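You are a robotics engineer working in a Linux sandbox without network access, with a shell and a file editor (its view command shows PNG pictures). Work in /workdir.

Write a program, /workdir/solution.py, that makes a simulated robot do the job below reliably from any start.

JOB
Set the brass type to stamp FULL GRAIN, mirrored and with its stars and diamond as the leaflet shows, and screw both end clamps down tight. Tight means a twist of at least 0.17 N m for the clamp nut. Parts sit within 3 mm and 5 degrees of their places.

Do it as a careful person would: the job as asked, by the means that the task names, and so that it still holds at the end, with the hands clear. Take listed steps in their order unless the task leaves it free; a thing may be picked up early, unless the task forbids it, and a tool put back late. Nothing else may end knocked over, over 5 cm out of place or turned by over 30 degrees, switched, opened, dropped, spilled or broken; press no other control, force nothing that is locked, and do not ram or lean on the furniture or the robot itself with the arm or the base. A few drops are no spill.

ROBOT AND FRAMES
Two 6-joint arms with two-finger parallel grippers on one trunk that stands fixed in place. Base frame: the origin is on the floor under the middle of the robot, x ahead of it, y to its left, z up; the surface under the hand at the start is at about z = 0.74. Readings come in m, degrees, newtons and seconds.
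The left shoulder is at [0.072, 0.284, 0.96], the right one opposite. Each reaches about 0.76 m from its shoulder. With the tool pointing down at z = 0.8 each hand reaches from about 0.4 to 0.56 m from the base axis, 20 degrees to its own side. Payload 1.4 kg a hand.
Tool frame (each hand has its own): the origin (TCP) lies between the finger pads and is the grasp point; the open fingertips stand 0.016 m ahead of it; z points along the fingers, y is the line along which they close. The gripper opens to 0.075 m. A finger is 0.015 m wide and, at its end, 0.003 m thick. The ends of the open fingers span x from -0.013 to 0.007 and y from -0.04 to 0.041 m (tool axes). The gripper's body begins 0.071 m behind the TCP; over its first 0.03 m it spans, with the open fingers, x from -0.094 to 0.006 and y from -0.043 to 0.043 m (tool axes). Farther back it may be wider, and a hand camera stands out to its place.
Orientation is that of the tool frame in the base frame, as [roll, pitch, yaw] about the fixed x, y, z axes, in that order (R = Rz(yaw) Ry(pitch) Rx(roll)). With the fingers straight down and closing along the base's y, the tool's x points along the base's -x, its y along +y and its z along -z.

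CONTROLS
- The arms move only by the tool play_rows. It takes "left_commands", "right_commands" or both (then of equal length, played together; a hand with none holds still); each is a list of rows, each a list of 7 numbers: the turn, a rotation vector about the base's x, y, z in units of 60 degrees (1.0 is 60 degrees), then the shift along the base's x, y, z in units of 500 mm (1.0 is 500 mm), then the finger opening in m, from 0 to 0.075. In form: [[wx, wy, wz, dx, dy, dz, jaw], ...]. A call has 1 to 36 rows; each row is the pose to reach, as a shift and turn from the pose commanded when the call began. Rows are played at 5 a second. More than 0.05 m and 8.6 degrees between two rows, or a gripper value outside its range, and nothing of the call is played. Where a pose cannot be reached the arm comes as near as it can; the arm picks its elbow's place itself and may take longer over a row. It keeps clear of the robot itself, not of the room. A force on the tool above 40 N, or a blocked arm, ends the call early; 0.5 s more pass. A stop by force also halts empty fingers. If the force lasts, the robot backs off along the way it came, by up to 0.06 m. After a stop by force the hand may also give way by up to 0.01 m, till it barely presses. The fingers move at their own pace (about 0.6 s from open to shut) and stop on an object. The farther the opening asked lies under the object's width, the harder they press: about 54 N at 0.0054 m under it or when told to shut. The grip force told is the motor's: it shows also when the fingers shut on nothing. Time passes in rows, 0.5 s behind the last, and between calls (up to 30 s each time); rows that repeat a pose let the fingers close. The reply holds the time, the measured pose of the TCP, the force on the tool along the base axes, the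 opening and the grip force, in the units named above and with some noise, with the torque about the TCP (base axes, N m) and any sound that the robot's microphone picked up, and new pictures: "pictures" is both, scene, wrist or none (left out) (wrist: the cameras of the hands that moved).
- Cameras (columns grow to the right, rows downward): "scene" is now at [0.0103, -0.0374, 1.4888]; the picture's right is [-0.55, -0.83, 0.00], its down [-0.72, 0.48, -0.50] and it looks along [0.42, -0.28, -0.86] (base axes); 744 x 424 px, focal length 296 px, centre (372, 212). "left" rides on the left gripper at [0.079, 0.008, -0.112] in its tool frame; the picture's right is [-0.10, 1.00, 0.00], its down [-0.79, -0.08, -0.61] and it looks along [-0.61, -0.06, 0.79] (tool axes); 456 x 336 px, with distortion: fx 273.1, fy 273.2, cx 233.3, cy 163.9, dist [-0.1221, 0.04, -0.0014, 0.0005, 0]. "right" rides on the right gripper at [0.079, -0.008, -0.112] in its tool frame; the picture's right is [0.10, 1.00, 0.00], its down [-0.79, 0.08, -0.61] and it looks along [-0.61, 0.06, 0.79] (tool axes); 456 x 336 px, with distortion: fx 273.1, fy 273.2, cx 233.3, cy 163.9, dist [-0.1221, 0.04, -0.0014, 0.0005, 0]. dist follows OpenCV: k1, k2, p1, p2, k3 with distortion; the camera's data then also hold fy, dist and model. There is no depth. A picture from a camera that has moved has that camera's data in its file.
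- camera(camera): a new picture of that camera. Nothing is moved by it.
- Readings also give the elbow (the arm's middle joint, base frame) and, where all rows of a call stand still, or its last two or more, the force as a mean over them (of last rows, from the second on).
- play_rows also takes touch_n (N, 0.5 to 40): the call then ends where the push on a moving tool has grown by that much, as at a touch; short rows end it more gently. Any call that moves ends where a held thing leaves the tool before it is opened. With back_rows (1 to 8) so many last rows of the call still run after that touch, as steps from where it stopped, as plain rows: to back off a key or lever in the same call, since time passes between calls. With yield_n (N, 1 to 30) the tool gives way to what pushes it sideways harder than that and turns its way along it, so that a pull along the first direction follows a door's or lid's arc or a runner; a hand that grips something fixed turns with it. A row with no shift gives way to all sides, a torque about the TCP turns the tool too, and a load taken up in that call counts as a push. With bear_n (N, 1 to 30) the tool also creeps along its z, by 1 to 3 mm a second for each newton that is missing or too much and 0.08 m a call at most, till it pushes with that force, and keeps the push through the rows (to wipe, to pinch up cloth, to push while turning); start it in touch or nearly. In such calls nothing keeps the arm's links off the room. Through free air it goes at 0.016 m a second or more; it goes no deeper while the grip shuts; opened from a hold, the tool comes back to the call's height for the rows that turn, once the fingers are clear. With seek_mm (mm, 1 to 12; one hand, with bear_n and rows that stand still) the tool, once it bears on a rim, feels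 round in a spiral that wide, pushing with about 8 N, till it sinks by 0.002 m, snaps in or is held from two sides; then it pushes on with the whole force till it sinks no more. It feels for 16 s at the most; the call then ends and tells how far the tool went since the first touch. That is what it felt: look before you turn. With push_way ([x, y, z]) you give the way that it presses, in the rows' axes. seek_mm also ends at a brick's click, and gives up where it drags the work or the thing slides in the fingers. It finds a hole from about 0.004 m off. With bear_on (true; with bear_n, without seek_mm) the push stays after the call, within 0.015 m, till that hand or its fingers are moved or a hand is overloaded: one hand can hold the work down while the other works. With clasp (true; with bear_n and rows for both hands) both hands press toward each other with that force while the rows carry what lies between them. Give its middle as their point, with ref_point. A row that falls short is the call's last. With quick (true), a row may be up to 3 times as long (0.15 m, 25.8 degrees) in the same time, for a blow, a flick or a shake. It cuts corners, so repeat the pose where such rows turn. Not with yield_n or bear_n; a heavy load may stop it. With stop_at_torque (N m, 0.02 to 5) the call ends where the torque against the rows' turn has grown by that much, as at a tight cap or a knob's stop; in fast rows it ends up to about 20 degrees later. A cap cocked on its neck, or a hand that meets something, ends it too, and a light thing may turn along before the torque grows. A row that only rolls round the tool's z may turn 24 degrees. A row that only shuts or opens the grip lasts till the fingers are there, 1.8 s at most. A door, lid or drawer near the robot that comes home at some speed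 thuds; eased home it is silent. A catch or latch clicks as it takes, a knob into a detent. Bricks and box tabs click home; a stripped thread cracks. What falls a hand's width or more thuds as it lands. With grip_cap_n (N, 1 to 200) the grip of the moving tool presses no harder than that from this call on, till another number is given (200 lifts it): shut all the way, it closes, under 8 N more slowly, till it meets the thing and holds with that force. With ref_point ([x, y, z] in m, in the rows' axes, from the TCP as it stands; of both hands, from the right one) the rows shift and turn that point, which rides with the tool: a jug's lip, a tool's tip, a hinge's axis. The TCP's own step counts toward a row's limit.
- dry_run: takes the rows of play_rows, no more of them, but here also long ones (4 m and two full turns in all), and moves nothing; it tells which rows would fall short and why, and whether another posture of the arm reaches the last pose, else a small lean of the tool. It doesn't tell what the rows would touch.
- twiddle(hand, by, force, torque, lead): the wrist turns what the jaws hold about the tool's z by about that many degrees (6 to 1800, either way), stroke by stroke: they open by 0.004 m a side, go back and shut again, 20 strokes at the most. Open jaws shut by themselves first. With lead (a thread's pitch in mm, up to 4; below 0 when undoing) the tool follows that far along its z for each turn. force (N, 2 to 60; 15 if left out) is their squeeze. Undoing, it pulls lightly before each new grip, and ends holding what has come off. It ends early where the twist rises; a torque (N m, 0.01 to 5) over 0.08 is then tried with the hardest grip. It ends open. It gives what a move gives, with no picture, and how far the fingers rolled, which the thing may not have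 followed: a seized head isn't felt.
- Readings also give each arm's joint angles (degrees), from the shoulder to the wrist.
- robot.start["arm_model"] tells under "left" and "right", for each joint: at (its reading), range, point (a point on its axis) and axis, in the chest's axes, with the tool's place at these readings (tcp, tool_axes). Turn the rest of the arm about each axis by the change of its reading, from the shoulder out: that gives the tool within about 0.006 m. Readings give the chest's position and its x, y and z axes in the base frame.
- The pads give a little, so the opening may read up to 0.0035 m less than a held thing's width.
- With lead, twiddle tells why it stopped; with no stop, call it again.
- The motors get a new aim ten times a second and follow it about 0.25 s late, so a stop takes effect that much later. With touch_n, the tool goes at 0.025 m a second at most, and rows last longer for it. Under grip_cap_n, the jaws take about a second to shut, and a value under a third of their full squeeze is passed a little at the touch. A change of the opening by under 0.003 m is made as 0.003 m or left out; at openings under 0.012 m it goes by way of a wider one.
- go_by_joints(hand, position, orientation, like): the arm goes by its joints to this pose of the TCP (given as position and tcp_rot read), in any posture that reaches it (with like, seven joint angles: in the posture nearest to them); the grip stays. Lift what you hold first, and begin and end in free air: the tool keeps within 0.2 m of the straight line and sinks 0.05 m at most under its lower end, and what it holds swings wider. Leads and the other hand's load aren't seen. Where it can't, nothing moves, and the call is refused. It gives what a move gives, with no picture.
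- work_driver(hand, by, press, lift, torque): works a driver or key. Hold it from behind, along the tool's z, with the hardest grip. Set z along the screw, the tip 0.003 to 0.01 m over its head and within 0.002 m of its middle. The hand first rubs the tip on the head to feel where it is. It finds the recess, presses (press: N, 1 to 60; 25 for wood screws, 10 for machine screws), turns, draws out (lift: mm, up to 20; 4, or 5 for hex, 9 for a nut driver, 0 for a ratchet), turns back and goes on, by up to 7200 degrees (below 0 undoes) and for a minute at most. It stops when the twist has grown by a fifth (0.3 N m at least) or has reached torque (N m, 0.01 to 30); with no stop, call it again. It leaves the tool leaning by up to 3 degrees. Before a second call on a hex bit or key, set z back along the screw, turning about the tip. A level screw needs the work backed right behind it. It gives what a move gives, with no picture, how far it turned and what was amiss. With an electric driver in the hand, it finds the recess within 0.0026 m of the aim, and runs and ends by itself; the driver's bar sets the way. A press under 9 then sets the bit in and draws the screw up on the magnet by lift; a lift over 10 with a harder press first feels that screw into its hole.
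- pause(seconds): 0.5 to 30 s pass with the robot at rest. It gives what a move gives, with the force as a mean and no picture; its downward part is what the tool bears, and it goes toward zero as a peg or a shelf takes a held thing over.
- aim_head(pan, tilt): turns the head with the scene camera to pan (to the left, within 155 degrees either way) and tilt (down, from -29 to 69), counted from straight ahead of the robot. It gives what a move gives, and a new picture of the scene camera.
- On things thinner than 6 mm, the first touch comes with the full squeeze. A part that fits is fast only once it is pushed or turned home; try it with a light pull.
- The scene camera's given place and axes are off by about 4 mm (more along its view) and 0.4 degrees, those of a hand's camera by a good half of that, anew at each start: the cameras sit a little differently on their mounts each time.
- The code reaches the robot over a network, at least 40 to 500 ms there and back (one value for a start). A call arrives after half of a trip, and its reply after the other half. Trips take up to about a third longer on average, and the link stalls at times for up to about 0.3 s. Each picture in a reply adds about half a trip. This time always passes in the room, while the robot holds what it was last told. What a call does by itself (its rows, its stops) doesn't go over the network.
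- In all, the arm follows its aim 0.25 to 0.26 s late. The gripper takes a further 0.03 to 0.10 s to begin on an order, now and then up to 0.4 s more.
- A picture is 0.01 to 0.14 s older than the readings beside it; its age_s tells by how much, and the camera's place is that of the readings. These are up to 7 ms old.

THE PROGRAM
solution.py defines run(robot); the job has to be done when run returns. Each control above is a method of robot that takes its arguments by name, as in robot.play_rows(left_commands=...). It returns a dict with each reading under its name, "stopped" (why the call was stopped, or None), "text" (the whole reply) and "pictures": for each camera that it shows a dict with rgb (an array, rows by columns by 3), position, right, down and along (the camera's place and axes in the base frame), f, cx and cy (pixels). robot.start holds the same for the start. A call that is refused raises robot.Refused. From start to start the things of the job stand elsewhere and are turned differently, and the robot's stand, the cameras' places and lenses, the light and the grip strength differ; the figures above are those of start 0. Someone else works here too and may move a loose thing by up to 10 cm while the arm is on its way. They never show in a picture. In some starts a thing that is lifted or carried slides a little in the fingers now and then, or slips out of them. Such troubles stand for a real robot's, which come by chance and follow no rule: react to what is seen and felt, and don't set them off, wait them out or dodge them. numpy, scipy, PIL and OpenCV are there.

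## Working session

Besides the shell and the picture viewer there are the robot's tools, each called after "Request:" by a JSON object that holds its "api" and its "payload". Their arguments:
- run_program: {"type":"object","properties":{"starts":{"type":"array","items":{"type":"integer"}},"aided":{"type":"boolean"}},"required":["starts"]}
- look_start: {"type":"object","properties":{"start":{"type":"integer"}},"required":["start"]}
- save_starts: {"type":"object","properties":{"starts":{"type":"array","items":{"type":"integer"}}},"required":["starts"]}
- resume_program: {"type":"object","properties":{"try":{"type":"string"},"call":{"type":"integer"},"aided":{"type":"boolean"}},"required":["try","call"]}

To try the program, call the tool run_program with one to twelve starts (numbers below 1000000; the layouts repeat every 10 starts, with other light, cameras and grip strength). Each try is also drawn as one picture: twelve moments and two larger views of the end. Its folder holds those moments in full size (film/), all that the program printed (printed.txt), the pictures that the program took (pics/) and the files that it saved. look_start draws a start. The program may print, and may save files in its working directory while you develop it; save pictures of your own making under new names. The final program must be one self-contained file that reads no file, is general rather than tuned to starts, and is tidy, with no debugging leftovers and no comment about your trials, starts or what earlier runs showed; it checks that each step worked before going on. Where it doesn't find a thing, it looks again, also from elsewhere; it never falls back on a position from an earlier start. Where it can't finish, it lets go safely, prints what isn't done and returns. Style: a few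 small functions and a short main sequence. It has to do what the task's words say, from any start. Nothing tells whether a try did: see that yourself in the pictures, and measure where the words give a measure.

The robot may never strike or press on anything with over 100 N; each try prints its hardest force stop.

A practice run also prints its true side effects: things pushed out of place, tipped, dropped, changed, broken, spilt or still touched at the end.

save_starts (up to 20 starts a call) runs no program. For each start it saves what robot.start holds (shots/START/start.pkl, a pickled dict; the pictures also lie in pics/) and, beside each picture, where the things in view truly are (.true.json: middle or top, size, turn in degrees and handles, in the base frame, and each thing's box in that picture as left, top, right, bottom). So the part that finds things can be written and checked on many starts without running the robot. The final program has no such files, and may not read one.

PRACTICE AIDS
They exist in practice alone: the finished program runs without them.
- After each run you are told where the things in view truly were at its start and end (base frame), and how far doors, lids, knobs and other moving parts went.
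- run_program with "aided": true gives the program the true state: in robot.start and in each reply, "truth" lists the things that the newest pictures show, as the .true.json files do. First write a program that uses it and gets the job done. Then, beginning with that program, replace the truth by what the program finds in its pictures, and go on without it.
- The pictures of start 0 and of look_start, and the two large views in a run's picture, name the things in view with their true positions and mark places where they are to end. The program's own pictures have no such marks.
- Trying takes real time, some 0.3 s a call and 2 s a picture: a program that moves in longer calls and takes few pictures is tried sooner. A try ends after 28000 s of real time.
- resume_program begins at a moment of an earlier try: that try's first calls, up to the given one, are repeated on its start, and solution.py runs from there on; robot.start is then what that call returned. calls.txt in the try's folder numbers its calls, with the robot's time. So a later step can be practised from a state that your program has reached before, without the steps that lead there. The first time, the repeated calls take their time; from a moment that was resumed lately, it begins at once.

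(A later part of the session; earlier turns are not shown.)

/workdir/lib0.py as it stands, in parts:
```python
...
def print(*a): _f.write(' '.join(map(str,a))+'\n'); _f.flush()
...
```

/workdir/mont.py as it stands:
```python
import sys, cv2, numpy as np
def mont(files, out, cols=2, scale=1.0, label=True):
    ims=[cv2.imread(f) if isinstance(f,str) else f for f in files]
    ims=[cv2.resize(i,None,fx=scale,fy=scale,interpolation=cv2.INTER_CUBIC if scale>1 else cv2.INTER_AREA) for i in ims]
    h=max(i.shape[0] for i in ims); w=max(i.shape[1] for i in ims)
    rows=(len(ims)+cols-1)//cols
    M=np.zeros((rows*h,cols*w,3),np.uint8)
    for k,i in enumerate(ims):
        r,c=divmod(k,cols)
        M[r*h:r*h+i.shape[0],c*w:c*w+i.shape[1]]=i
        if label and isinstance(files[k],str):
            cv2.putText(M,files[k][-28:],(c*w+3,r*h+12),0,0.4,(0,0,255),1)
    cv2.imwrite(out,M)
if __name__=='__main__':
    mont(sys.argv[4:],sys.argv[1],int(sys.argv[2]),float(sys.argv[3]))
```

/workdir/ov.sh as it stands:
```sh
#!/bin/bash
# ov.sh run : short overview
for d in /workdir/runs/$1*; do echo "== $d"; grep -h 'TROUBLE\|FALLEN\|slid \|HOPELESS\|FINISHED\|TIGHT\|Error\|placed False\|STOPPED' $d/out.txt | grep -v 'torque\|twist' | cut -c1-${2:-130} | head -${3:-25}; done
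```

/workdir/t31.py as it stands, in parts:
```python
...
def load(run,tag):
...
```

Request:
{"api": "run_program", "payload": {"starts": [4010,4121,4232,4343,4454,4565,4676,4787,4898,4909]}}

```text
start 4010: the program ran to its end; ended at 1800 s after 809 calls; force stops 0; side effects: none; picture: runs/062_start4010/film.png
truly, at the start (base frame, m): star type middle [0.466, -0.489, 0.752], turned 50.0 degrees; letter f type middle [0.455, -0.358, 0.752], turned -21.0 degrees; letter u type middle [0.447, -0.411, 0.752], turned 26.0 degrees; letter l type middle [0.528, -0.453, 0.752], turned 178.0 degrees; diamond type middle [0.567, -0.426, 0.752], turned 19.0 degrees; letter g type middle [0.512, -0.384, 0.752], turned 122.0 degrees; letter a type middle [0.45, -0.192, 0.752], turned -11.0 degrees; letter i type middle [0.541, -0.32, 0.752], turned 4.0 degrees; letter n type middle [0.305, -0.292, 0.752], turned 91.0 degrees; star type middle [0.391, -0.585, 0.752], turned 142.0 degrees; end clamp middle [0.519, -0.038, 0.757], turned 89.0 degrees; end clamp middle [0.606, -0.112, 0.757], turned 107.0 degrees; clamp nut middle [0.602, -0.238, 0.751], turned 23.0 degrees; clamp nut middle [0.563, -0.283, 0.751], turned 113.0 degrees; letter o type middle [0.25, -0.44, 0.761], turned -135.0 degrees; letter e type middle [0.338, -0.528, 0.761], turned -135.0 degrees
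truly, at the end (base frame, m): star type middle [0.475, -0.26, 0.786], turned -135.0 degrees; letter f type middle [0.383, -0.353, 0.786], turned -135.0 degrees; letter u type middle [0.392, -0.344, 0.786], turned -135.0 degrees; letter l type middle [0.411, -0.324, 0.786], turned -135.0 degrees; letter l type middle [0.402, -0.334, 0.786], turned -135.0 degrees; diamond type middle [0.419, -0.317, 0.786], turned 45.0 degrees; letter g type middle [0.427, -0.308, 0.786], turned -135.0 degrees; letter r type middle [0.438, -0.297, 0.786], turned -135.0 degrees; letter a type middle [0.449, -0.286, 0.786], turned -135.0 degrees; letter i type middle [0.458, -0.278, 0.786], turned 45.0 degrees; letter n type middle [0.466, -0.269, 0.786], turned -135.0 degrees; star type middle [0.373, -0.362, 0.786], turned -135.0 degrees; end clamp middle [0.498, -0.237, 0.769], turned 45.0 degrees; end clamp middle [0.35, -0.385, 0.769], turned -134.0 degrees; clamp nut middle [0.507, -0.228, 0.769], turned 39.0 degrees; clamp nut middle [0.341, -0.394, 0.769], turned -38.0 degrees

start 4121: the program ran to its end; ended at 2021 s after 860 calls; force stops 0; side effects: none; picture: runs/062_start4121/film.png
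truly, at the start (base frame, m): star type middle [0.559, 0.121, 0.752], turned 118.0 degrees; letter f type middle [0.428, -0.053, 0.752], turned 165.0 degrees; letter u type middle [0.369, -0.027, 0.752], turned -67.0 degrees; letter l type middle [0.479, -0.405, 0.752], turned 83.0 degrees; letter l type middle [0.624, -0.21, 0.752], turned 116.0 degrees; diamond type middle [0.603, -0.175, 0.752], turned 95.0 degrees; letter g type middle [0.409, -0.403, 0.752], turned -113.0 degrees; letter r type middle [0.388, 0.117, 0.752], turned 91.0 degrees; letter a type middle [0.37, 0.048, 0.752], turned -52.0 degrees; letter i type middle [0.281, -0.154, 0.752], turned 62.0 degrees; letter n type middle [0.571, 0.009, 0.752], turned 63.0 degrees; star type middle [0.551, -0.079, 0.752], turned 126.0 degrees; end clamp middle [0.36, 0.261, 0.757], turned -14.0 degrees; end clamp middle [0.625, -0.045, 0.757], turned -169.0 degrees; clamp nut middle [0.448, 0.222, 0.751], turned -60.0 degrees; clamp nut middle [0.626, -0.124, 0.751], turned -42.0 degrees
truly, at the end (base frame, m): star type middle [0.47, 0.102, 0.786], turned 90.0 degrees; letter f type middle [0.47, -0.029, 0.786], turned -90.0 degrees; letter u type middle [0.47, -0.016, 0.786], turned -90.0 degrees; letter l type middle [0.47, -0.002, 0.786], turned -90.0 degrees; letter l type middle [0.47, 0.011, 0.786], turned -90.0 degrees; diamond type middle [0.47, 0.022, 0.786], turned 90.0 degrees; letter g type middle [0.47, 0.034, 0.786], turned -90.0 degrees; letter r type middle [0.47, 0.049, 0.786], turned -90.0 degrees; letter a type middle [0.47, 0.065, 0.786], turned -90.0 degrees; letter i type middle [0.47, 0.077, 0.786], turned 90.0 degrees; letter n type middle [0.47, 0.088, 0.786], turned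 90.0 degrees; star type middle [0.47, -0.042, 0.786], turned 90.0 degrees; end clamp middle [0.47, 0.135, 0.769], turned 89.0 degrees; end clamp middle [0.469, -0.075, 0.769], turned -90.0 degrees; clamp nut middle [0.47, -0.088, 0.769], turned -165.0 degrees; clamp nut middle [0.47, 0.147, 0.769], turned 31.0 degrees

start 4232: the program ran to its end; ended at 2159 s after 855 calls; force stops 0; side effects: none; picture: runs/062_start4232/film.png
truly, at the start (base frame, m): star type middle [0.617, 0.07, 0.752], turned -69.0 degrees; letter f type middle [0.567, 0.049, 0.752], turned -22.0 degrees; letter u type middle [0.634, -0.067, 0.752], turned 11.0 degrees; letter l type middle [0.534, -0.048, 0.752], turned 121.0 degrees; letter l type middle [0.639, -0.223, 0.752], turned 54.0 degrees; diamond type middle [0.395, -0.156, 0.752], turned -178.0 degrees; letter g type middle [0.561, -0.107, 0.752], turned -55.0 degrees; letter r type middle [0.385, -0.069, 0.752], turned 10.0 degrees; letter a type middle [0.615, -0.304, 0.752], turned -70.0 degrees; letter i type middle [0.366, -0.326, 0.752], turned 149.0 degrees; letter n type middle [0.253, -0.238, 0.752], turned 97.0 degrees; star type middle [0.364, -0.234, 0.752], turned -142.0 degrees; end clamp middle [0.461, 0.164, 0.757], turned -34.0 degrees; end clamp middle [0.538, 0.127, 0.757], turned -68.0 degrees; clamp nut middle [0.394, 0.274, 0.751], turned -112.0 degrees; clamp nut middle [0.33, 0.05, 0.751], turned -140.0 degrees
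truly, at the end (base frame, m): star type middle [0.47, 0.051, 0.786], turned -90.0 degrees; letter f type middle [0.47, -0.081, 0.786], turned -90.0 degrees; letter u type middle [0.47, -0.068, 0.786], turned -90.0 degrees; letter l type middle [0.47, -0.054, 0.786], turned -90.0 degrees; letter l type middle [0.47, -0.041, 0.786], turned -90.0 degrees; diamond type middle [0.47, -0.03, 0.786], turned -90.0 degrees; letter g type middle [0.47, -0.018, 0.786], turned -90.0 degrees; letter r type middle [0.47, -0.003, 0.786], turned -90.0 degrees; letter a type middle [0.47, 0.013, 0.786], turned -90.0 degrees; letter i type middle [0.47, 0.025, 0.786], turned -90.0 degrees; letter n type middle [0.47, 0.036, 0.786], turned 90.0 degrees; star type middle [0.47, -0.094, 0.786], turned -90.0 degrees; end clamp middle [0.47, 0.085, 0.769], turned 91.0 degrees; end clamp middle [0.47, -0.125, 0.769], turned -90.0 degrees; clamp nut middle [0.47, 0.097, 0.769], turned -37.0 degrees; clamp nut middle [0.47, -0.138, 0.769], turned 2.0 degrees

start 4343: the program ran to its end; ended at 2189 s after 866 calls; force stops 0; side effects: none; picture: runs/062_start4343/film.png
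truly, at the start (base frame, m): star type middle [0.611, 0.107, 0.752], turned -45.0 degrees; letter f type middle [0.353, -0.252, 0.752], turned 140.0 degrees; letter u type middle [0.353, -0.18, 0.752], turned 128.0 degrees; letter l type middle [0.416, 0.015, 0.752], turned 135.0 degrees; letter l type middle [0.597, 0.032, 0.752], turned -156.0 degrees; diamond type middle [0.493, -0.338, 0.752], turned -80.0 degrees; letter g type middle [0.336, -0.067, 0.752], turned 25.0 degrees; letter r type middle [0.567, -0.033, 0.752], turned 8.0 degrees; letter a type middle [0.694, -0.236, 0.752], turned -83.0 degrees; letter i type middle [0.672, -0.297, 0.752], turned 120.0 degrees; letter n type middle [0.695, -0.074, 0.752], turned 55.0 degrees; star type middle [0.646, -0.003, 0.752], turned 96.0 degrees; end clamp middle [0.466, 0.336, 0.757], turned -126.0 degrees; end clamp middle [0.429, 0.173, 0.757], turned -151.0 degrees; clamp nut middle [0.449, 0.067, 0.751], turned -95.0 degrees; clamp nut middle [0.465, 0.253, 0.751], turned 9.0 degrees
truly, at the end (base frame, m): star type middle [0.52, 0.102, 0.786], turned -89.0 degrees; letter f type middle [0.52, -0.029, 0.786], turned -89.0 degrees; letter u type middle [0.52, -0.015, 0.786], turned -89.0 degrees; letter l type middle [0.52, 0.012, 0.786], turned -89.0 degrees; letter l type middle [0.52, -0.002, 0.786], turned -89.0 degrees; diamond type middle [0.52, 0.023, 0.786], turned 91.0 degrees; letter g type middle [0.52, 0.035, 0.786], turned -89.0 degrees; letter r type middle [0.52, 0.05, 0.786], turned -89.0 degrees; letter a type middle [0.52, 0.066, 0.786], turned -89.0 degrees; letter i type middle [0.52, 0.078, 0.786], turned -89.0 degrees; letter n type middle [0.52, 0.089, 0.786], turned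 -89.0 degrees; star type middle [0.52, -0.041, 0.786], turned 91.0 degrees; end clamp middle [0.52, 0.135, 0.769], turned 90.0 degrees; end clamp middle [0.52, -0.075, 0.769], turned -90.0 degrees; clamp nut middle [0.52, -0.088, 0.769], turned -160.0 degrees; clamp nut middle [0.52, 0.147, 0.769], turned 80.0 degrees

start 4454: the program ran to its end; ended at 1613 s after 756 calls; force stops 0; side effects: none; picture: runs/062_start4454/film.png
truly, at the start (base frame, m): star type middle [0.085, -0.542, 0.752], turned 28.0 degrees; letter u type middle [0.354, -0.408, 0.752], turned -67.0 degrees; letter l type middle [0.354, -0.194, 0.752], turned -22.0 degrees; letter l type middle [0.243, -0.213, 0.752], turned 112.0 degrees; diamond type middle [0.359, -0.516, 0.752], turned 163.0 degrees; letter g type middle [0.428, -0.475, 0.752], turned 60.0 degrees; letter r type middle [0.564, -0.356, 0.752], turned -86.0 degrees; letter a type middle [0.284, -0.299, 0.752], turned -139.0 degrees; letter i type middle [0.231, -0.33, 0.752], turned 40.0 degrees; star type middle [0.223, -0.166, 0.752], turned 174.0 degrees; end clamp middle [0.656, -0.111, 0.757], turned 43.0 degrees; end clamp middle [0.445, -0.354, 0.757], turned -3.0 degrees; clamp nut middle [0.5, -0.294, 0.751], turned -175.0 degrees; clamp nut middle [0.51, -0.098, 0.751], turned 47.0 degrees; letter o type middle [0.19, -0.401, 0.761], turned -133.0 degrees; letter e type middle [0.28, -0.485, 0.761], turned -133.0 degrees
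truly, at the end (base frame, m): star type middle [0.338, -0.327, 0.786], turned -135.0 degrees; letter f type middle [0.347, -0.317, 0.786], turned -135.0 degrees; letter u type middle [0.357, -0.308, 0.786], turned -135.0 degrees; letter l type middle [0.376, -0.289, 0.786], turned -135.0 degrees; letter l type middle [0.367, -0.298, 0.786], turned -135.0 degrees; diamond type middle [0.384, -0.281, 0.786], turned -135.0 degrees; letter g type middle [0.392, -0.272, 0.786], turned -135.0 degrees; letter r type middle [0.403, -0.262, 0.786], turned -135.0 degrees; letter a type middle [0.414, -0.25, 0.786], turned -135.0 degrees; letter i type middle [0.423, -0.242, 0.786], turned 45.0 degrees; letter n type middle [0.431, -0.234, 0.786], turned 45.0 degrees; star type middle [0.44, -0.224, 0.786], turned -135.0 degrees; end clamp middle [0.463, -0.202, 0.769], turned 44.0 degrees; end clamp middle [0.314, -0.349, 0.769], turned -135.0 degrees; clamp nut middle [0.306, -0.359, 0.769], turned 39.0 degrees; clamp nut middle [0.472, -0.193, 0.769], turned 78.0 degrees

start 4565: the program ran to its end; ended at 2199 s after 965 calls; force stops 0; side effects: none; picture: runs/062_start4565/film.png
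truly, at the start (base frame, m): star type middle [0.73, -0.314, 0.752], turned 74.0 degrees; letter f type middle [0.618, -0.285, 0.752], turned -20.0 degrees; letter u type middle [0.27, -0.109, 0.752], turned 11.0 degrees; letter l type middle [0.354, -0.109, 0.752], turned 88.0 degrees; letter l type middle [0.544, -0.336, 0.752], turned -155.0 degrees; diamond type middle [0.389, -0.007, 0.752], turned 54.0 degrees; letter g type middle [0.547, 0.012, 0.752], turned -124.0 degrees; letter r type middle [0.619, 0.003, 0.752], turned 175.0 degrees; letter a type middle [0.4, -0.073, 0.752], turned -89.0 degrees; letter i type middle [0.364, -0.229, 0.752], turned 123.0 degrees; letter n type middle [0.374, -0.281, 0.752], turned 146.0 degrees; star type middle [0.623, -0.237, 0.752], turned 78.0 degrees; end clamp middle [0.463, 0.262, 0.757], turned 162.0 degrees; end clamp middle [0.591, 0.08, 0.757], turned -66.0 degrees; clamp nut middle [0.393, 0.079, 0.751], turned -24.0 degrees; clamp nut middle [0.318, -0.032, 0.751], turned 54.0 degrees
truly, at the end (base frame, m): star type middle [0.47, -0.041, 0.786], turned 90.0 degrees; letter f type middle [0.47, -0.029, 0.786], turned -90.0 degrees; letter u type middle [0.47, -0.015, 0.786], turned -90.0 degrees; letter l type middle [0.47, 0.011, 0.786], turned -90.0 degrees; letter l type middle [0.47, -0.002, 0.786], turned -90.0 degrees; diamond type middle [0.47, 0.022, 0.786], turned 90.0 degrees; letter g type middle [0.47, 0.034, 0.786], turned -90.0 degrees; letter r type middle [0.47, 0.05, 0.786], turned -90.0 degrees; letter a type middle [0.47, 0.066, 0.786], turned -90.0 degrees; letter i type middle [0.47, 0.078, 0.786], turned 90.0 degrees; letter n type middle [0.47, 0.089, 0.786], turned -90.0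 degrees; star type middle [0.47, 0.102, 0.786], turned -90.0 degrees; end clamp middle [0.47, 0.135, 0.769], turned 91.0 degrees; end clamp middle [0.47, -0.075, 0.769], turned -90.0 degrees; clamp nut middle [0.47, 0.147, 0.769], turned 48.0 degrees; clamp nut middle [0.47, -0.088, 0.769], turned -58.0 degrees

start 4676: the program ran to its end; ended at 2151 s after 952 calls; force stops 0; side effects: none; picture: runs/062_start4676/film.png
truly, at the start (base frame, m): star type middle [0.617, 0.022, 0.752], turned 5.0 degrees; letter f type middle [0.567, -0.01, 0.752], turned 24.0 degrees; letter u type middle [0.617, -0.244, 0.752], turned 112.0 degrees; letter l type middle [0.541, 0.094, 0.752], turned 119.0 degrees; letter l type middle [0.39, 0.083, 0.752], turned 138.0 degrees; diamond type middle [0.532, 0.18, 0.752], turned 112.0 degrees; letter g type middle [0.386, -0.068, 0.752], turned -100.0 degrees; letter r type middle [0.624, -0.142, 0.752], turned -31.0 degrees; letter a type middle [0.512, -0.093, 0.752], turned -153.0 degrees; letter n type middle [0.25, -0.224, 0.752], turned -4.0 degrees; star type middle [0.366, -0.349, 0.752], turned 36.0 degrees; end clamp middle [0.369, 0.193, 0.757], turned -89.0 degrees; end clamp middle [0.625, -0.044, 0.757], turned 97.0 degrees; clamp nut middle [0.379, -0.018, 0.751], turned 162.0 degrees; clamp nut middle [0.522, 0.237, 0.751], turned 141.0 degrees; letter o type middle [0.438, -0.184, 0.761], turned -90.0 degrees
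truly, at the end (base frame, m): star type middle [0.47, 0.103, 0.786], turned -90.0 degrees; letter f type middle [0.47, -0.029, 0.786], turned -91.0 degrees; letter u type middle [0.47, -0.015, 0.786], turned -90.0 degrees; letter l type middle [0.47, -0.002, 0.786], turned -90.0 degrees; letter l type middle [0.47, 0.012, 0.786], turned -90.0 degrees; diamond type middle [0.47, 0.023, 0.786], turned 90.0 degrees; letter g type middle [0.47, 0.035, 0.786], turned -90.0 degrees; letter r type middle [0.47, 0.05, 0.786], turned -90.0 degrees; letter a type middle [0.47, 0.066, 0.786], turned -90.0 degrees; letter i type middle [0.47, 0.078, 0.786], turned -90.0 degrees; letter n type middle [0.47, 0.089, 0.786], turned 90.0 degrees; star type middle [0.47, -0.042, 0.786], turned 90.0 degrees; end clamp middle [0.47, 0.134, 0.769], turned 90.0 degrees; end clamp middle [0.469, -0.076, 0.769], turned -90.0 degrees; clamp nut middle [0.47, -0.088, 0.769], turned 58.0 degrees; clamp nut middle [0.47, 0.147, 0.769], turned -143.0 degrees

start 4787: the program ran to its end; ended at 2327 s after 909 calls; force stops 0; side effects: none; picture: runs/062_start4787/film.png
truly, at the start (base frame, m): star type middle [0.594, -0.141, 0.752], turned -39.0 degrees; letter f type middle [0.64, -0.09, 0.752], turned 145.0 degrees; letter u type middle [0.345, -0.205, 0.752], turned 112.0 degrees; letter l type middle [0.612, 0.055, 0.752], turned 159.0 degrees; letter l type middle [0.382, 0.011, 0.752], turned 171.0 degrees; diamond type middle [0.532, -0.013, 0.752], turned -3.0 degrees; letter g type middle [0.531, -0.163, 0.752], turned -172.0 degrees; letter r type middle [0.331, -0.087, 0.752], turned -87.0 degrees; letter a type middle [0.482, -0.142, 0.752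], turned 73.0 degrees; letter i type middle [0.33, -0.167, 0.752], turned -115.0 degrees; letter n type middle [0.31, 0.011, 0.752], turned 154.0 degrees; star type middle [0.409, -0.104, 0.752], turned -111.0 degrees; end clamp middle [0.504, 0.288, 0.757], turned 83.0 degrees; end clamp middle [0.584, 0.118, 0.757], turned -163.0 degrees; clamp nut middle [0.275, 0.117, 0.751], turned 62.0 degrees; clamp nut middle [0.553, 0.22, 0.751], turned -44.0 degrees
truly, at the end (base frame, m): star type middle [0.47, -0.042, 0.786], turned 89.0 degrees; letter f type middle [0.47, -0.029, 0.786], turned -92.0 degrees; letter u type middle [0.47, -0.015, 0.786], turned -92.0 degrees; letter l type middle [0.47, -0.002, 0.786], turned -92.0 degrees; letter l type middle [0.47, 0.011, 0.786], turned -92.0 degrees; diamond type middle [0.47, 0.023, 0.786], turned 90.0 degrees; letter g type middle [0.47, 0.035, 0.786], turned -90.0 degrees; letter r type middle [0.47, 0.05, 0.786], turned -90.0 degrees; letter a type middle [0.47, 0.066, 0.786], turned -90.0 degrees; letter i type middle [0.47, 0.078, 0.786], turned -90.0 degrees; letter n type middle [0.47, 0.089, 0.786], turned -90.0 degrees; star type middle [0.47, 0.102, 0.786], turned -90.0 degrees; end clamp middle [0.47, 0.135, 0.769], turned 90.0 degrees; end clamp middle [0.47, -0.075, 0.769], turned -91.0 degrees; clamp nut middle [0.47, -0.088, 0.769], turned -32.0 degrees; clamp nut middle [0.47, 0.147, 0.769], turned 34.0 degrees

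start 4898: the program ran to its end; ended at 1417 s after 676 calls; force stops 0; side effects: none; picture: runs/062_start4898/film.png
truly, at the start (base frame, m): star type middle [0.644, -0.081, 0.752], turned -28.0 degrees; letter f type middle [0.389, -0.01, 0.752], turned 156.0 degrees; letter u type middle [0.534, -0.035, 0.752], turned 103.0 degrees; letter l type middle [0.566, 0.192, 0.752], turned 153.0 degrees; letter l type middle [0.73, -0.244, 0.752], turned 118.0 degrees; diamond type middle [0.374, -0.223, 0.752], turned 24.0 degrees; letter g type middle [0.565, 0.009, 0.752], turned 46.0 degrees; letter r type middle [0.512, -0.39, 0.752], turned 53.0 degrees; letter a type middle [0.67, -0.124, 0.752], turned -3.0 degrees; letter i type middle [0.378, -0.356, 0.752], turned -178.0 degrees; letter n type middle [0.584, -0.324, 0.752], turned -143.0 degrees; star type middle [0.339, -0.111, 0.752], turned -118.0 degrees; end clamp middle [0.365, -0.053, 0.757], turned 10.0 degrees; end clamp middle [0.57, 0.082, 0.757], turned 68.0 degrees; clamp nut middle [0.628, 0.078, 0.751], turned -68.0 degrees; clamp nut middle [0.395, 0.052, 0.751], turned -172.0 degrees
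truly, at the end (base frame, m): star type middle [0.47, -0.041, 0.786], turned -90.0 degrees; letter f type middle [0.47, -0.028, 0.786], turned -90.0 degrees; letter u type middle [0.47, -0.015, 0.786], turned -90.0 degrees; letter l type middle [0.47, -0.001, 0.786], turned -90.0 degrees; letter l type middle [0.47, 0.012, 0.786], turned -90.0 degrees; diamond type middle [0.47, 0.023, 0.786], turned 90.0 degrees; letter g type middle [0.47, 0.035, 0.786], turned -90.0 degrees; letter r type middle [0.5, -0.273, 0.763], turned 50.0 degrees; letter a type middle [0.67, -0.124, 0.752], turned -3.0 degrees; letter i type middle [0.378, -0.356, 0.752], turned -178.0 degrees; letter n type middle [0.584, -0.324, 0.752], turned -143.0 degrees; star type middle [0.345, 0.03, 0.752], turned 150.0 degrees; end clamp middle [0.365, -0.053, 0.757], turned 10.0 degrees; end clamp middle [0.57, 0.082, 0.757], turned 68.0 degrees; clamp nut middle [0.628, 0.078, 0.751], turned -68.0 degrees; clamp nut middle [0.395, 0.052, 0.751], turned -172.0 degrees
Not set in the holder: R, A, I, N, star, clamp, clamp, nut, nut; R not found.

start 4909: the program ran to its end; ended at 1955 s after 814 calls; force stops 0; side effects: none; picture: runs/062_start4909/film.png
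truly, at the start (base frame, m): star type middle [0.613, -0.129, 0.752], turned 134.0 degrees; letter f type middle [0.381, -0.212, 0.752], turned -94.0 degrees; letter u type middle [0.635, -0.264, 0.752], turned 141.0 degrees; letter l type middle [0.354, -0.114, 0.752], turned -10.0 degrees; letter l type middle [0.538, -0.357, 0.752], turned -114.0 degrees; diamond type middle [0.621, 0.113, 0.752], turned 149.0 degrees; letter g type middle [0.572, 0.042, 0.752], turned -166.0 degrees; letter r type middle [0.636, -0.18, 0.752], turned -79.0 degrees; letter a type middle [0.333, -0.014, 0.752], turned -124.0 degrees; letter i type middle [0.49, -0.348, 0.752], turned 121.0 degrees; letter n type middle [0.546, -0.057, 0.752], turned 66.0 degrees; star type middle [0.616, -0.318, 0.752], turned -19.0 degrees; end clamp middle [0.427, 0.336, 0.757], turned -90.0 degrees; end clamp middle [0.505, 0.272, 0.757], turned -61.0 degrees; clamp nut middle [0.596, 0.179, 0.751], turned -20.0 degrees; clamp nut middle [0.398, 0.14, 0.751], turned -130.0 degrees
truly, at the end (base frame, m): star type middle [0.47, 0.101, 0.786], turned -90.0 degrees; letter f type middle [0.47, -0.031, 0.786], turned -89.0 degrees; letter u type middle [0.47, -0.017, 0.786], turned -89.0 degrees; letter l type middle [0.47, 0.01, 0.786], turned -90.0 degrees; letter l type middle [0.47, -0.004, 0.786], turned -89.0 degrees; diamond type middle [0.47, 0.021, 0.786], turned 90.0 degrees; letter g type middle [0.47, 0.033, 0.786], turned -90.0 degrees; letter r type middle [0.47, 0.049, 0.786], turned -90.0 degrees; letter a type middle [0.47, 0.065, 0.786], turned -90.0 degrees; letter i type middle [0.47, 0.077, 0.786], turned -90.0 degrees; letter n type middle [0.47, 0.088, 0.786],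 turned 90.0 degrees; star type middle [0.47, -0.043, 0.786], turned 91.0 degrees; end clamp middle [0.47, 0.135, 0.769], turned 90.0 degrees; end clamp middle [0.47, -0.075, 0.769], turned -90.0 degrees; clamp nut middle [0.47, 0.147, 0.769], turned 53.0 degrees; clamp nut middle [0.47, -0.088, 0.769], turned 122.0 degrees
```

```bash
cd /workdir; ./ov.sh 062 120 14
```

```text
== /workdir/runs/062_start4010
[466] placed False [-0.  0.  0.  0. -0. -0.]
[519] placed False [-0.  0. -0.  0.  0.  0.]
[650] TIGHT 0.33 18.0
[802] TIGHT 0.35 18.0
[805] FINISHED
== /workdir/runs/062_start4121
[523] placed False [ 0. -0.  0.  0. -0. -0.]
[562]   STOPPED play_rows stopped in row 2 (right hand): the held thing left the tool; the commanded pose is now the mea
[562] TROUBLE the part slipped out of the fingers
[720] TIGHT 0.37 18.0
[853] TIGHT 0.47 18.0
[856] FINISHED
== /workdir/runs/062_start4232
[69] TROUBLE the F is not where it was
[359]   STOPPED play_rows stopped in row 1 (right hand): the held thing left the tool; the commanded pose is now the mea
[359] TROUBLE the part slipped out of the fingers
[536] placed False [ 0.  0.  0.  0. -0. -0.]
[564] placed False [-0.  0.  0.  0. -0. -0.]
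[706] TIGHT 0.27 18.0
[848] TIGHT 0.27 18.0
[851] FINISHED
== /workdir/runs/062_start4343
[63] FALLEN N 0.9427071 [701.49 -72.56 740.  ] [0. 0. 1.] -126.05528223456989
[580] placed False [ 0.  0.  0.  0. -0. -0.]
[718] TIGHT 0.49 18.0
[859] TIGHT 0.28 18.0
[862] FINISHED
== /workdir/runs/062_start4454
[454] placed False [ 0.  0.  0. -0. -0. -0.]
[500] placed False [-0.  0.  0. -0. -0.  0.]
[619] TIGHT 0.38 18.0
[749] TIGHT 0.3 18.0
[752] FINISHED
== /workdir/runs/062_start4565
[106] TROUBLE the F is not where it was
[529] TROUBLE the clamp has slid in the fingers
[535] TROUBLE the clamp has slid in the fingers
[579] placed False [-0.  0.  0. -0.  0. -0.]
[757]   STOPPED play_rows stopped in row 9 (right hand): the held thing left the tool; the commanded pose is now the mea
[757] TROUBLE stopped in row 9 (right hand): the held thing left the tool; the commanded pose is now the measured one
[781]   STOPPED play_rows stopped in row 9 (right hand): the held thing left the tool; the commanded pose is now the mea
[781] TROUBLE stopped in row 9 (right hand): the held thing left the tool; the commanded pose is now the measured one
[801] TIGHT 0.26 18.0
[958] TIGHT 0.27 18.0
[961] FINISHED
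== /workdir/runs/062_start4676
[147]   STOPPED play_rows stopped in row 1 (right hand): the held thing left the tool; the commanded pose is now the mea
[147] TROUBLE the part slipped out of the fingers
[161] FALLEN L 0.95545727 [400.55  92.24 750.  ] [0. 1. 0.] -172.02332477567708
[316]   STOPPED play_rows stopped in row 3 (right hand): the held thing left the tool; the commanded pose is now the mea
[316] TROUBLE the part slipped out of the fingers
[452]   STOPPED play_rows stopped in row 1 (left hand): the held thing left the tool; the commanded pose is now the meas
[452] TROUBLE the part slipped out of the fingers
[470] FALLEN N 0.9281212 [ 229.95 -229.02  747.  ] [-1.  0.  0.] -139.44801221245515
[505] FALLEN N 0.94270366 [340.73  38.21 747.  ] [1. 0. 0.] 122.46565800584717
[670] placed False [ 0.  0.  0.  0.  0. -0.]
[810] TIGHT 0.39 18.0
[945] TIGHT 0.27 18.0
[948] FINISHED
== /workdir/runs/062_start4787
[144]   STOPPED play_rows stopped in row 1 (right hand): the held thing left the tool; the commanded pose is now the mea
[144] TROUBLE the part slipped out of the fingers
[161] FALLEN L 0.97354376 [402.13  10.96 746.5 ] [-1.  0.  0.] 54.615500972729166
[193] FALLEN L 0.9595682 [376.16  16.87 746.5 ] [1. 0. 0.] 104.94827727787253
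[388]   STOPPED play_rows stopped in row 3 (right hand): the held thing left the tool; the commanded pose is now the mea
[388] TROUBLE the part slipped out of the fingers
[516]   STOPPED play_rows stopped in row 2 (left hand): the held thing left the tool; the commanded pose is now the meas
[516] TROUBLE the part slipped out of the fingers
[620] placed False [-0.  0.  0.  0.  0. -0.]
[770] TIGHT 0.32 18.0
[902] TIGHT 0.48 18.0
[905] FINISHED
== /workdir/runs/062_start4898
[51] FALLEN L 0.94802415 [ 728.99 -235.17  740.  ] [0. 0. 1.] 116.58522009779466
[62]   STOPPED play_rows stopped in row 1 (right hand): the held thing left the tool; the commanded pose is now the meas
[62] TROUBLE the part slipped out of the fingers
[77] FALLEN star 0.97500074 [ 366.29 -110.95  746.  ] [1. 0. 0.] 123.63337497320576
[109] FALLEN star 0.96839005 [348.57  29.28 746.  ] [1. 0. 0.] -44.667930794224986
[453]   STOPPED play_rows stopped in row 6 (right hand): the held thing left the tool; the commanded pose is now the mea
[453] TROUBLE the part slipped out of the fingers
[671] HOPELESS R not found
== /workdir/runs/062_start4909
[652] TIGHT 0.44 18.0
[807] TIGHT 0.43 18.0
[810] FINISHED
```

View /workdir/runs/062_start4898/film.png

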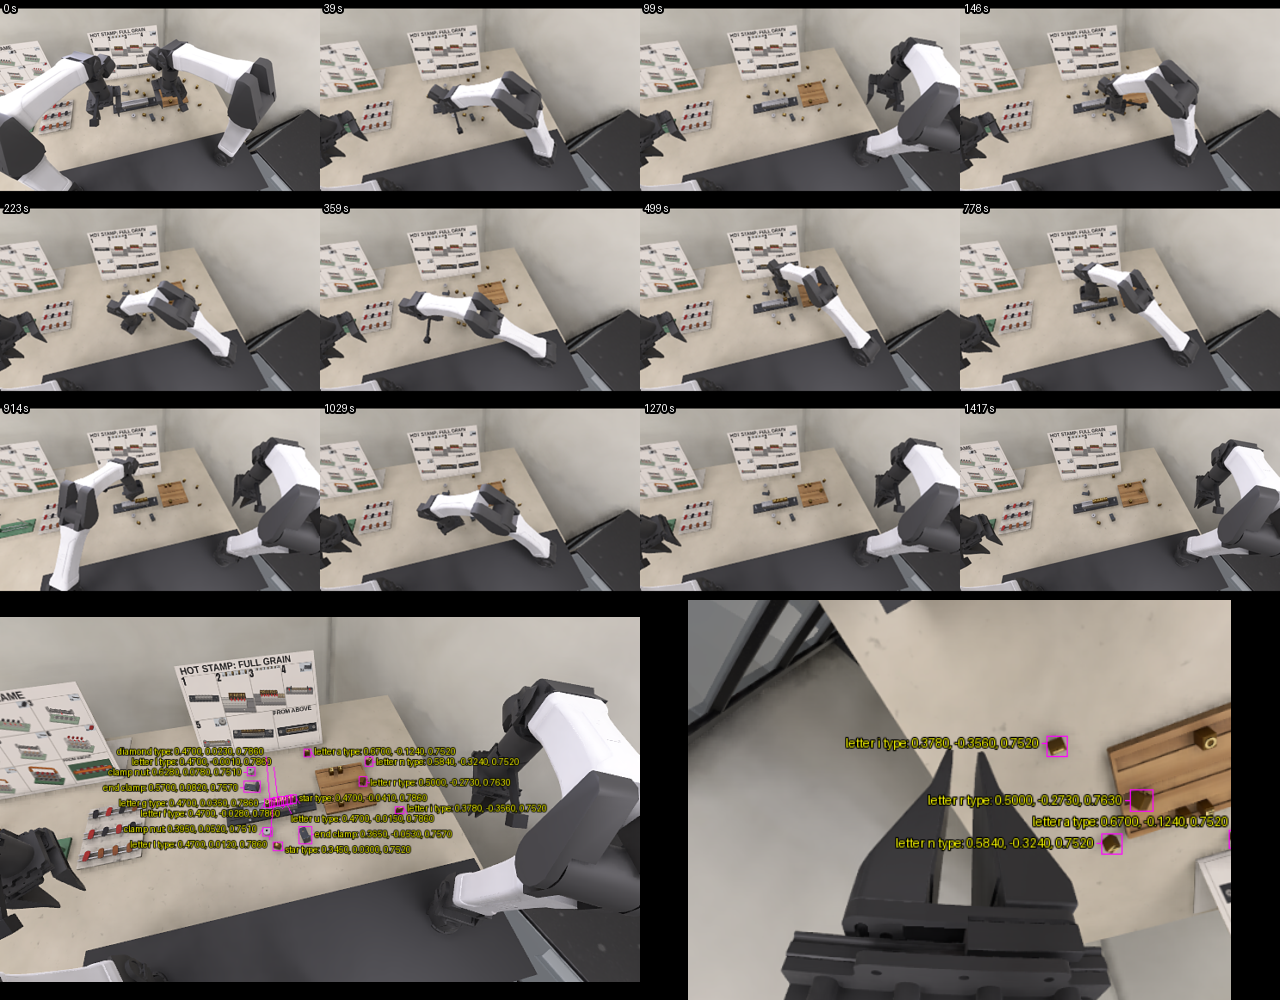

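```bash
cd /workdir; awk '/^\[44[0-9]\]/{p=1} p' runs/062_start4898/out.txt | cut -c1-150 | head -70; cat mo.sh; cat t39.py; cat t31.py
```

```text
[443] look right 0.2s 
[445] look right 1.0s 
[448] look right 5.5s 
[449] grip error [-0.49  0.15  0.02 -0.   -0.15  0.09] opening 14.7 16 0
[449] holding [  5.51   0.    20.67 127.2  127.2    0.17]
[451] look right 0.2s R*
[451] in hand True [   5.51    0.05   21.09 -127.22 -127.26   -0.07]
[453]   STOPPED play_rows stopped in row 6 (right hand): the held thing left the tool; the commanded pose is now the measured one
[453] TROUBLE the part slipped out of the fingers
[453] CHECKPOINT t453
[456] look right 0.3s 
[458] look right 0.2s 
[462] look right 0.7s holder
[464] look right 0.6s holder
[466] look right 0.5s holder
[468] look right 0.4s holder
[470] look right 0.4s holder
[472] look right 0.7s holder
[474] look right 2.6s holder
[476] look right 0.4s holder
[479] look left 0.6s holder
[482] look left 0.2s 
[485] look right 0.4s 
[489] look right 2.4s holder
[491] look right 0.3s holder
[493] look right 0.3s holder
[495] look right 0.5s holder
[499] look left 0.5s holder
[501] look left 0.2s 
[503] look left 0.3s holder
[506] look right 0.3s holder
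[508] look right 0.4s holder
[510] look right 0.3s holder
[514] look right 0.6s 
[517] look right 0.7s 
[519] look right 0.3s holder
[521] look right 0.2s 
[524] look left 0.7s holder
[527] look right 0.3s 
[529] look right 0.3s 
[531] look right 0.3s holder
[533] look right 0.2s 
[535] look right 0.3s 
[537] look right 0.6s 
[539] look right 0.6s 
[541] look right 0.3s 
[544] look left 0.7s holder
[547] look left 0.6s holder?
[550] look right 0.5s 
[552] look right 0.2s holder
[555] look left 0.8s 
[559] look left 0.3s 
[562] look right 0.3s 
[565] look left 0.7s holder
[567] look left 0.3s holder
[570] look left 0.6s 
[572] look left 0.6s 
[574] look left 0.3s holder
[577] look left 0.6s 
[580] look right 0.2s 
[582] look right 0.7s 
[585] look left 0.4s 
[588] look right 0.4s 
[591] look left 0.6s 
[594] look right 0.2s 
[596] look right 0.3s 
[598] look right 0.2s 
[600] look right 0.2s 
[603] look left 0.3s holder
[606] look right 0.2s 
#!/bin/bash
# mo.sh run from to [cols] [scale] : montage of the overlays between two calls
cd /workdir; python3 mont.py v/a.png ${4:-3} ${5:-0.6} $(for k in $(seq $2 $3); do f=runs/$1/o$(printf %04d $k).jpg; [ -f $f ] && echo $f; done | head -12)
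import pickle,sys,numpy as np
run=sys.argv[1]; calls=pickle.load(open(f'/workdir/runs/{run}/calls.pkl','rb')); a,b=map(int,sys.argv[2:4])
first=[l for l in open(f'/workdir/runs/{run}/out.txt') if ' look ' in l][0]
off=int(first.split(']')[0][1:])-[k for k,c in enumerate(calls) if c[0]=='camera' and c[1]['camera']!='scene'][0]
for i,(n,k,r) in enumerate(calls[a-off:b-off],a):
    if n=='play_rows':
        s=[x for x in k if x.endswith('_commands')][0][:-9]; rows=np.array(k[s+'_commands'])
        print(i,s[0],len(rows),np.int32(rows[-1,3:6]*500),np.int32(np.multiply(r[s+'_position'],1000)),r[s+'_tcp_rot'],np.int32(r[s+'_joint angles']),r[s+'_contact_force'],round(r[s+'_opening']*1000,1),(r['stopped'] or '')[:18], r['text'][r['text'].find('short')-40:][:120] if 'short' in r['text'] else '')
# load a checkpoint offline
import sys,pickle,types,numpy as np
m=types.ModuleType('S'); sys.modules['S']=m; exec(compile(open('/workdir/solution.py').read(),'/workdir/solution.py','exec'),m.__dict__)
globals().update({k:v for k,v in vars(m).items() if k[0]!='_'})
def load(run,tag):
    calls=pickle.load(open(f'/workdir/runs/{run}/calls.pkl','rb'))
    n=pickle.load(open(f'/workdir/runs/{run}/ck{tag}.pkl','rb'))[-1]
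    first=int(open(f'/workdir/runs/{run}/out.txt').readline().split(']')[0][1:]); off=0 if len(calls)>n and 'CHECKPOINT 0' in open(f'/workdir/runs/{run}/out.txt').read() else first
    k=n-off
    while 'left_position' not in calls[k][2]: k-=1
    class R: start=calls[k][2]; Refused=RuntimeError
    m.DEV['log']=sys.stdout; m.RESUME=(run,tag); m._recover=lambda job:None
    job=Job(R); restore(job); return job,calls
```

```bash
cd /workdir; awk '/^\[7[0-9][0-9]\]/{p=1} /^\[81[0-9]\]/{p=0} p' runs/062_start4565/out.txt | grep -v 'look ' | cut -c1-170; ls runs/062_start4565 | grep -v '^o0' | head -40
```

```text
[702] stroke from [-0.03  0.45 -0.43]
[707] stroke [ 0.62 -0.02 -0.04 -0.43  0.32  0.27] z 21.5 0.03 True 54.5
[710] stroke from [-0.43 -0.19  0.55]
[715] stroke [ 0.38  0.28 -0.05 -0.02  0.16  0.15] z 20.9 0.04 True 54.5
[718] stroke from [-0.67  0.34  0.42]
[723] stroke [ 0.25 -0.51  0.28 -0.11 -0.06 -0.15] z 20.3 0.02 True 55.3
[728] stroke from [ 0.47 -0.6   0.25]
[733] stroke [ 0.66 -0.04  0.09  0.08  0.17  0.35] z 19.6 0.0 True 55.4
[738] stroke from [0.48 0.44 0.82]
[743] stroke [ 0.64  0.43 -0.23 -0.33  0.22  0.27] z 19.0 0.04 True 55.0
[746] stroke from [-1.04  0.4  -0.55]
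[750] stroke [ 0.84 -1.29 -0.39 -0.64 -0.02  1.99] z 18.4 0.34 True 54.5
[754] stroke from [0.71 0.66 1.03]
[757]   STOPPED play_rows stopped in row 9 (right hand): the held thing left the tool; the commanded pose is now the measured one
[757] TROUBLE stopped in row 9 (right hand): the held thing left the tool; the commanded pose is now the measured one
[757] CHECKPOINT t757
[760] HOME 24 24 1.0 0.0
[760] sweep right 29 0.8109225978162573
[770] stroke from [-0.93  0.84 -0.18]
[773] stroke [ 0.88 -0.46  0.84 -0.    0.01  0.3 ] z 18.0 0.26 True 55.1
[778] stroke from [1.1  0.02 0.69]
[781]   STOPPED play_rows stopped in row 9 (right hand): the held thing left the tool; the commanded pose is now the measured one
[781] TROUBLE stopped in row 9 (right hand): the held thing left the tool; the commanded pose is now the measured one
[781] CHECKPOINT t781
[784] HOME 24 24 0.83 0.0
[784] sweep right 29 0.822570453962014
[787] HOME 10 16 0.6 0.0
[791] stroke from [-0.69  0.07  0.08]
[793] stroke [0.41 0.11 0.97 0.05 0.14 1.87] z 18.0 0.29 True 55.0
[798] stroke from [ 0.3   0.2  -0.06]
[800] stroke [-0.02  1.36 -0.04  0.2  -0.36  2.26] z 18.0 0.26 True 55.3
[801] TIGHT 0.26 18.0
[804] HOME 24 24 1.0 0.0
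[804] CHECKPOINT 15
[804] PLAN nut left merit 1.00 width 24 tilt 0 0 [-0.  0. 26.] final
calls.pkl
calls.txt
ck0.pkl
ck1.pkl
ck10.pkl
ck11.pkl
ck12.pkl
ck13.pkl
ck14.pkl
ck15.pkl
ck2.pkl
ck3.pkl
ck4.pkl
ck5.pkl
ck6.pkl
ck7.pkl
ck8.pkl
ck9.pkl
ckt106.pkl
ckt529.pkl
ckt535.pkl
ckt757.pkl
ckt781.pkl
ckt961.pkl
film
film.png
out.txt
pics
printed.txt
solution.py
```

```bash
cd /workdir; python3 - <<'P'
import pickle,numpy as np
calls=pickle.load(open('runs/062_start4565/calls.pkl','rb'))
for i in list(range(746,759))+list(range(770,802)):
    n,k,r=calls[i]
    if n=='play_rows':
        rows=np.array(k['right_commands'])
        print(i,len(rows),np.round(rows[-1,:3]*60),r['right_tcp_rot'],r['right_ft_torque'],r['right_contact_force'],r['right_opening'],r['right_grasp_force'],(r['stopped'] or '')[:60])
print(calls[757][2]['text'][:900])
P
./mo.sh 062_start4898 456 476 3 0.55
```

```text
747 2 [ 0.  0. -0.] [-178.2, 1.3, -41.6] [-0.06, -0.07, -0.02] [2.8, 1.4, 0.7] 0.0238 55.0 
748 9 [  1.   2. -56.] [179.6, 2.5, -97.3] [0.08, -0.23, 0.02] [-5.2, -2.9, 0.5] 0.0238 55.0 
749 8 [  0.   2. -56.] [178.2, 1.3, -153.0] [-0.1, 0.03, 0.01] [3.9, 3.2, 0.5] 0.0238 55.0 
750 9 [  1.   2. -56.] [177.9, -0.2, 152.6] [0.32, -0.25, 0.34] [-5.3, -2.1, -1.0] 0.0231 54.5 
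751 2 [ 0.  0. -0.] [178.0, -0.4, 150.5] [0.0, -0.05, 0.04] [2.2, 1.3, -1.2] 0.0331 0.1 
752 21 [ -2.  -6. 160.] [-178.4, 1.4, -49.9] [0.0, 0.04, -0.02] [4.0, 1.9, -0.6] 0.0331 0.0 
754 15 [ 0. -1.  7.] [-177.6, 1.0, -42.3] [-0.03, 0.0, -0.02] [1.6, 0.8, 0.6] 0.0331 0.1 
755 2 [ 0. -0. -0.] [-177.9, 1.1, -42.4] [-0.06, -0.02, -0.02] [-2.3, -1.0, 0.8] 0.0238 54.8 
756 9 [  1.   2. -55.] [-179.5, 2.5, -95.7] [-0.14, 0.15, 0.19] [-2.9, -1.1, 0.1] 0.0231 55.1 
757 9 [  1.   3. -58.] [177.5, 6.1, -154.4] [0.05, -0.03, -0.01] [-0.3, 0.1, 0.7] 0.0 39.8 stopped in row 9 (right hand): the held thing left the tool;
758 2 [ 0. -0.  0.] [177.6, 5.7, -154.3] [0.03, -0.02, 0.03] [-3.6, -1.9, 0.1] 0.0111 0.1 
770 14 [-0.  0.  0.] [-177.9, 1.1, -41.2] [-0.02, -0.03, 0.0] [2.7, 0.6, -0.1] 0.033 0.0 
771 2 [-0.  0.  0.] [-177.9, 1.0, -41.2] [0.11, -0.09, 0.02] [-0.2, -0.2, 0.2] 0.0233 55.2 
772 9 [  1.   2. -56.] [-179.8, 2.8, -95.9] [-0.03, 0.02, 0.14] [-3.3, -1.5, -0.3] 0.0237 55.2 
773 9 [  0.   3. -57.] [178.0, 1.6, -153.1] [-0.03, -0.06, 0.26] [3.1, 2.5, 1.3] 0.0237 55.1 
774 2 [ 0. -0.  0.] [178.1, 1.3, -154.3] [0.01, -0.02, 0.03] [1.2, 0.7, -0.4] 0.0328 0.0 
775 15 [ -1.  -5. 113.] [-177.9, 1.2, -42.2] [-0.02, 0.08, -0.01] [0.7, 0.9, 0.1] 0.0328 0.1 
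777 14 [ 0. -0.  1.] [-177.4, 1.0, -41.3] [0.01, -0.01, 0.01] [-0.8, -0.6, 0.6] 0.0328 0.0 
778 14 [-0.  0. -0.] [-177.6, 1.1, -41.5] [0.02, -0.03, -0.01] [-2.7, -1.7, -0.3] 0.0328 0.0 
779 2 [ 0. -0.  0.] [-177.7, 1.0, -41.7] [-0.09, 0.14, -0.03] [2.1, 2.2, 1.8] 0.0233 55.1 
780 9 [  1.   3. -56.] [-179.8, 2.8, -95.6] [0.02, 0.01, 0.19] [-3.4, -2.5, -0.3] 0.0237 54.9 
781 9 [  0.   3. -58.] [177.3, 5.6, -154.3] [0.02, -0.06, 0.02] [-1.7, 0.2, 1.4] 0.0 42.7 stopped in row 9 (right hand): the held thing left the tool;
782 2 [-0. -0.  0.] [177.3, 6.1, -154.3] [0.03, -0.03, -0.01] [-0.2, 0.1, 0.8] 0.0111 0.0 
783 4 [-0.  0. -0.] [177.3, 5.5, -154.3] [-0.01, -0.01, 0.02] [0.4, 0.0, -1.1] 0.0111 0.0 
785 1 [0. 0. 0.] [177.3, 5.6, -154.4] [0.01, 0.01, -0.01] [6.2, 2.3, -0.7] 0.033 0.0 
786 18 [ -6.  -5. 113.] [-178.1, 1.3, -41.4] [-0.01, 0.04, -0.01] [3.4, 2.6, -0.8] 0.033 0.0 
788 15 [ 0. -0.  0.] [-177.5, 0.8, -41.1] [0.01, -0.07, -0.02] [-0.4, -0.3, -0.5] 0.033 0.0 
789 14 [ 0.  0. -0.] [-177.6, 1.0, -41.0] [0.0, 0.0, -0.01] [-1.7, -0.2, -0.5] 0.033 0.1 
791 15 [-0.  0. -0.] [-177.8, 1.2, -41.4] [-0.01, 0.03, -0.01] [0.2, -0.2, 0.0] 0.033 0.0 
792 2 [ 0. -0.  0.] [-177.9, 1.3, -41.5] [0.18, -0.22, 0.0] [-2.9, -1.6, 0.2] 0.0234 55.2 
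793 9 [  0.   2. -56.] [-179.9, 2.5, -95.5] [-0.04, 0.04, 0.29] [-3.6, -1.4, -0.7] 0.0237 55.0 
794 2 [ 0. -0. -0.] [-179.9, 2.5, -97.1] [0.05, 0.02, 0.01] [-3.1, -2.1, 0.5] 0.0328 0.1 
795 7 [-0. -2. 48.] [-178.1, 1.0, -49.6] [0.01, 0.06, -0.03] [3.6, 3.2, -0.7] 0.0328 0.1 
797 15 [ 0. -0.  7.] [-177.3, 1.1, -42.3] [-0.02, -0.01, 0.01] [-3.5, -1.8, -0.1] 0.0328 0.0 
798 14 [-0.  0.  1.] [-177.7, 1.1, -41.7] [0.0, 0.01, -0.01] [-1.8, -0.7, 0.0] 0.0328 0.1 
799 2 [-0.  0. -0.] [-177.8, 1.1, -41.8] [-0.17, 0.07, -0.09] [2.1, 1.8, 0.2] 0.0234 55.1 
800 9 [  1.   2. -55.] [-179.4, 2.7, -95.1] [-0.1, 0.3, 0.26] [-2.3, -1.5, 0.6] 0.0238 55.3 
801 2 [-0. -0.  0.] [-179.4, 2.8, -96.9] [0.01, -0.05, 0.01] [-3.0, -1.6, 0.0] 0.0328 0.0 
time: 1711.5
left_position: [0.2308, 0.3992, 0.9874]
left_tcp_rot: [-177.9, -0.5, -149.6]
left_contact_force: [-0.5, -0.1, -0.5]
left_ft_torque: [-0.02, 0.0, 0.0]
left_opening: 0.0321
left_grasp_force: 0.0
left_joint angles: [-31.7, -6.1, 0.0, 108.8, 77.9, 87.9, -1.2]
left_elbow: [0.0532, 0.296, 1.2219]
right_position: [0.4838, -0.0726, 0.7864]
right_tcp_rot: [177.5, 6.1, -154.4]
right_contact_force: [-0.3, 0.1, 0.7]
right_ft_torque: [0.05, -0.03, -0.01]
right_opening: 0.0
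right_grasp_force: 39.8
right_joint angles: [27.3, 61.8, 0.0, 54.5, 57.5, 87.7, 1.6]
right_elbow: [0.285, -0.1842, 1.0852]
right joints allow a turn about the tool's z of: [120.0, -120.0]
chest position: [-0.0001, -0.0001, 0.96]
chest axes: [[1.0, 0.0, 0.0], [0.0, 1.0, 0.0], [0.0, 0.0, 1.0]]
head pan, tilt: [-6.1, 57.5]
stopped in row 9 (right hand): the held thing left the tool; the commanded pose is now the measured 
```

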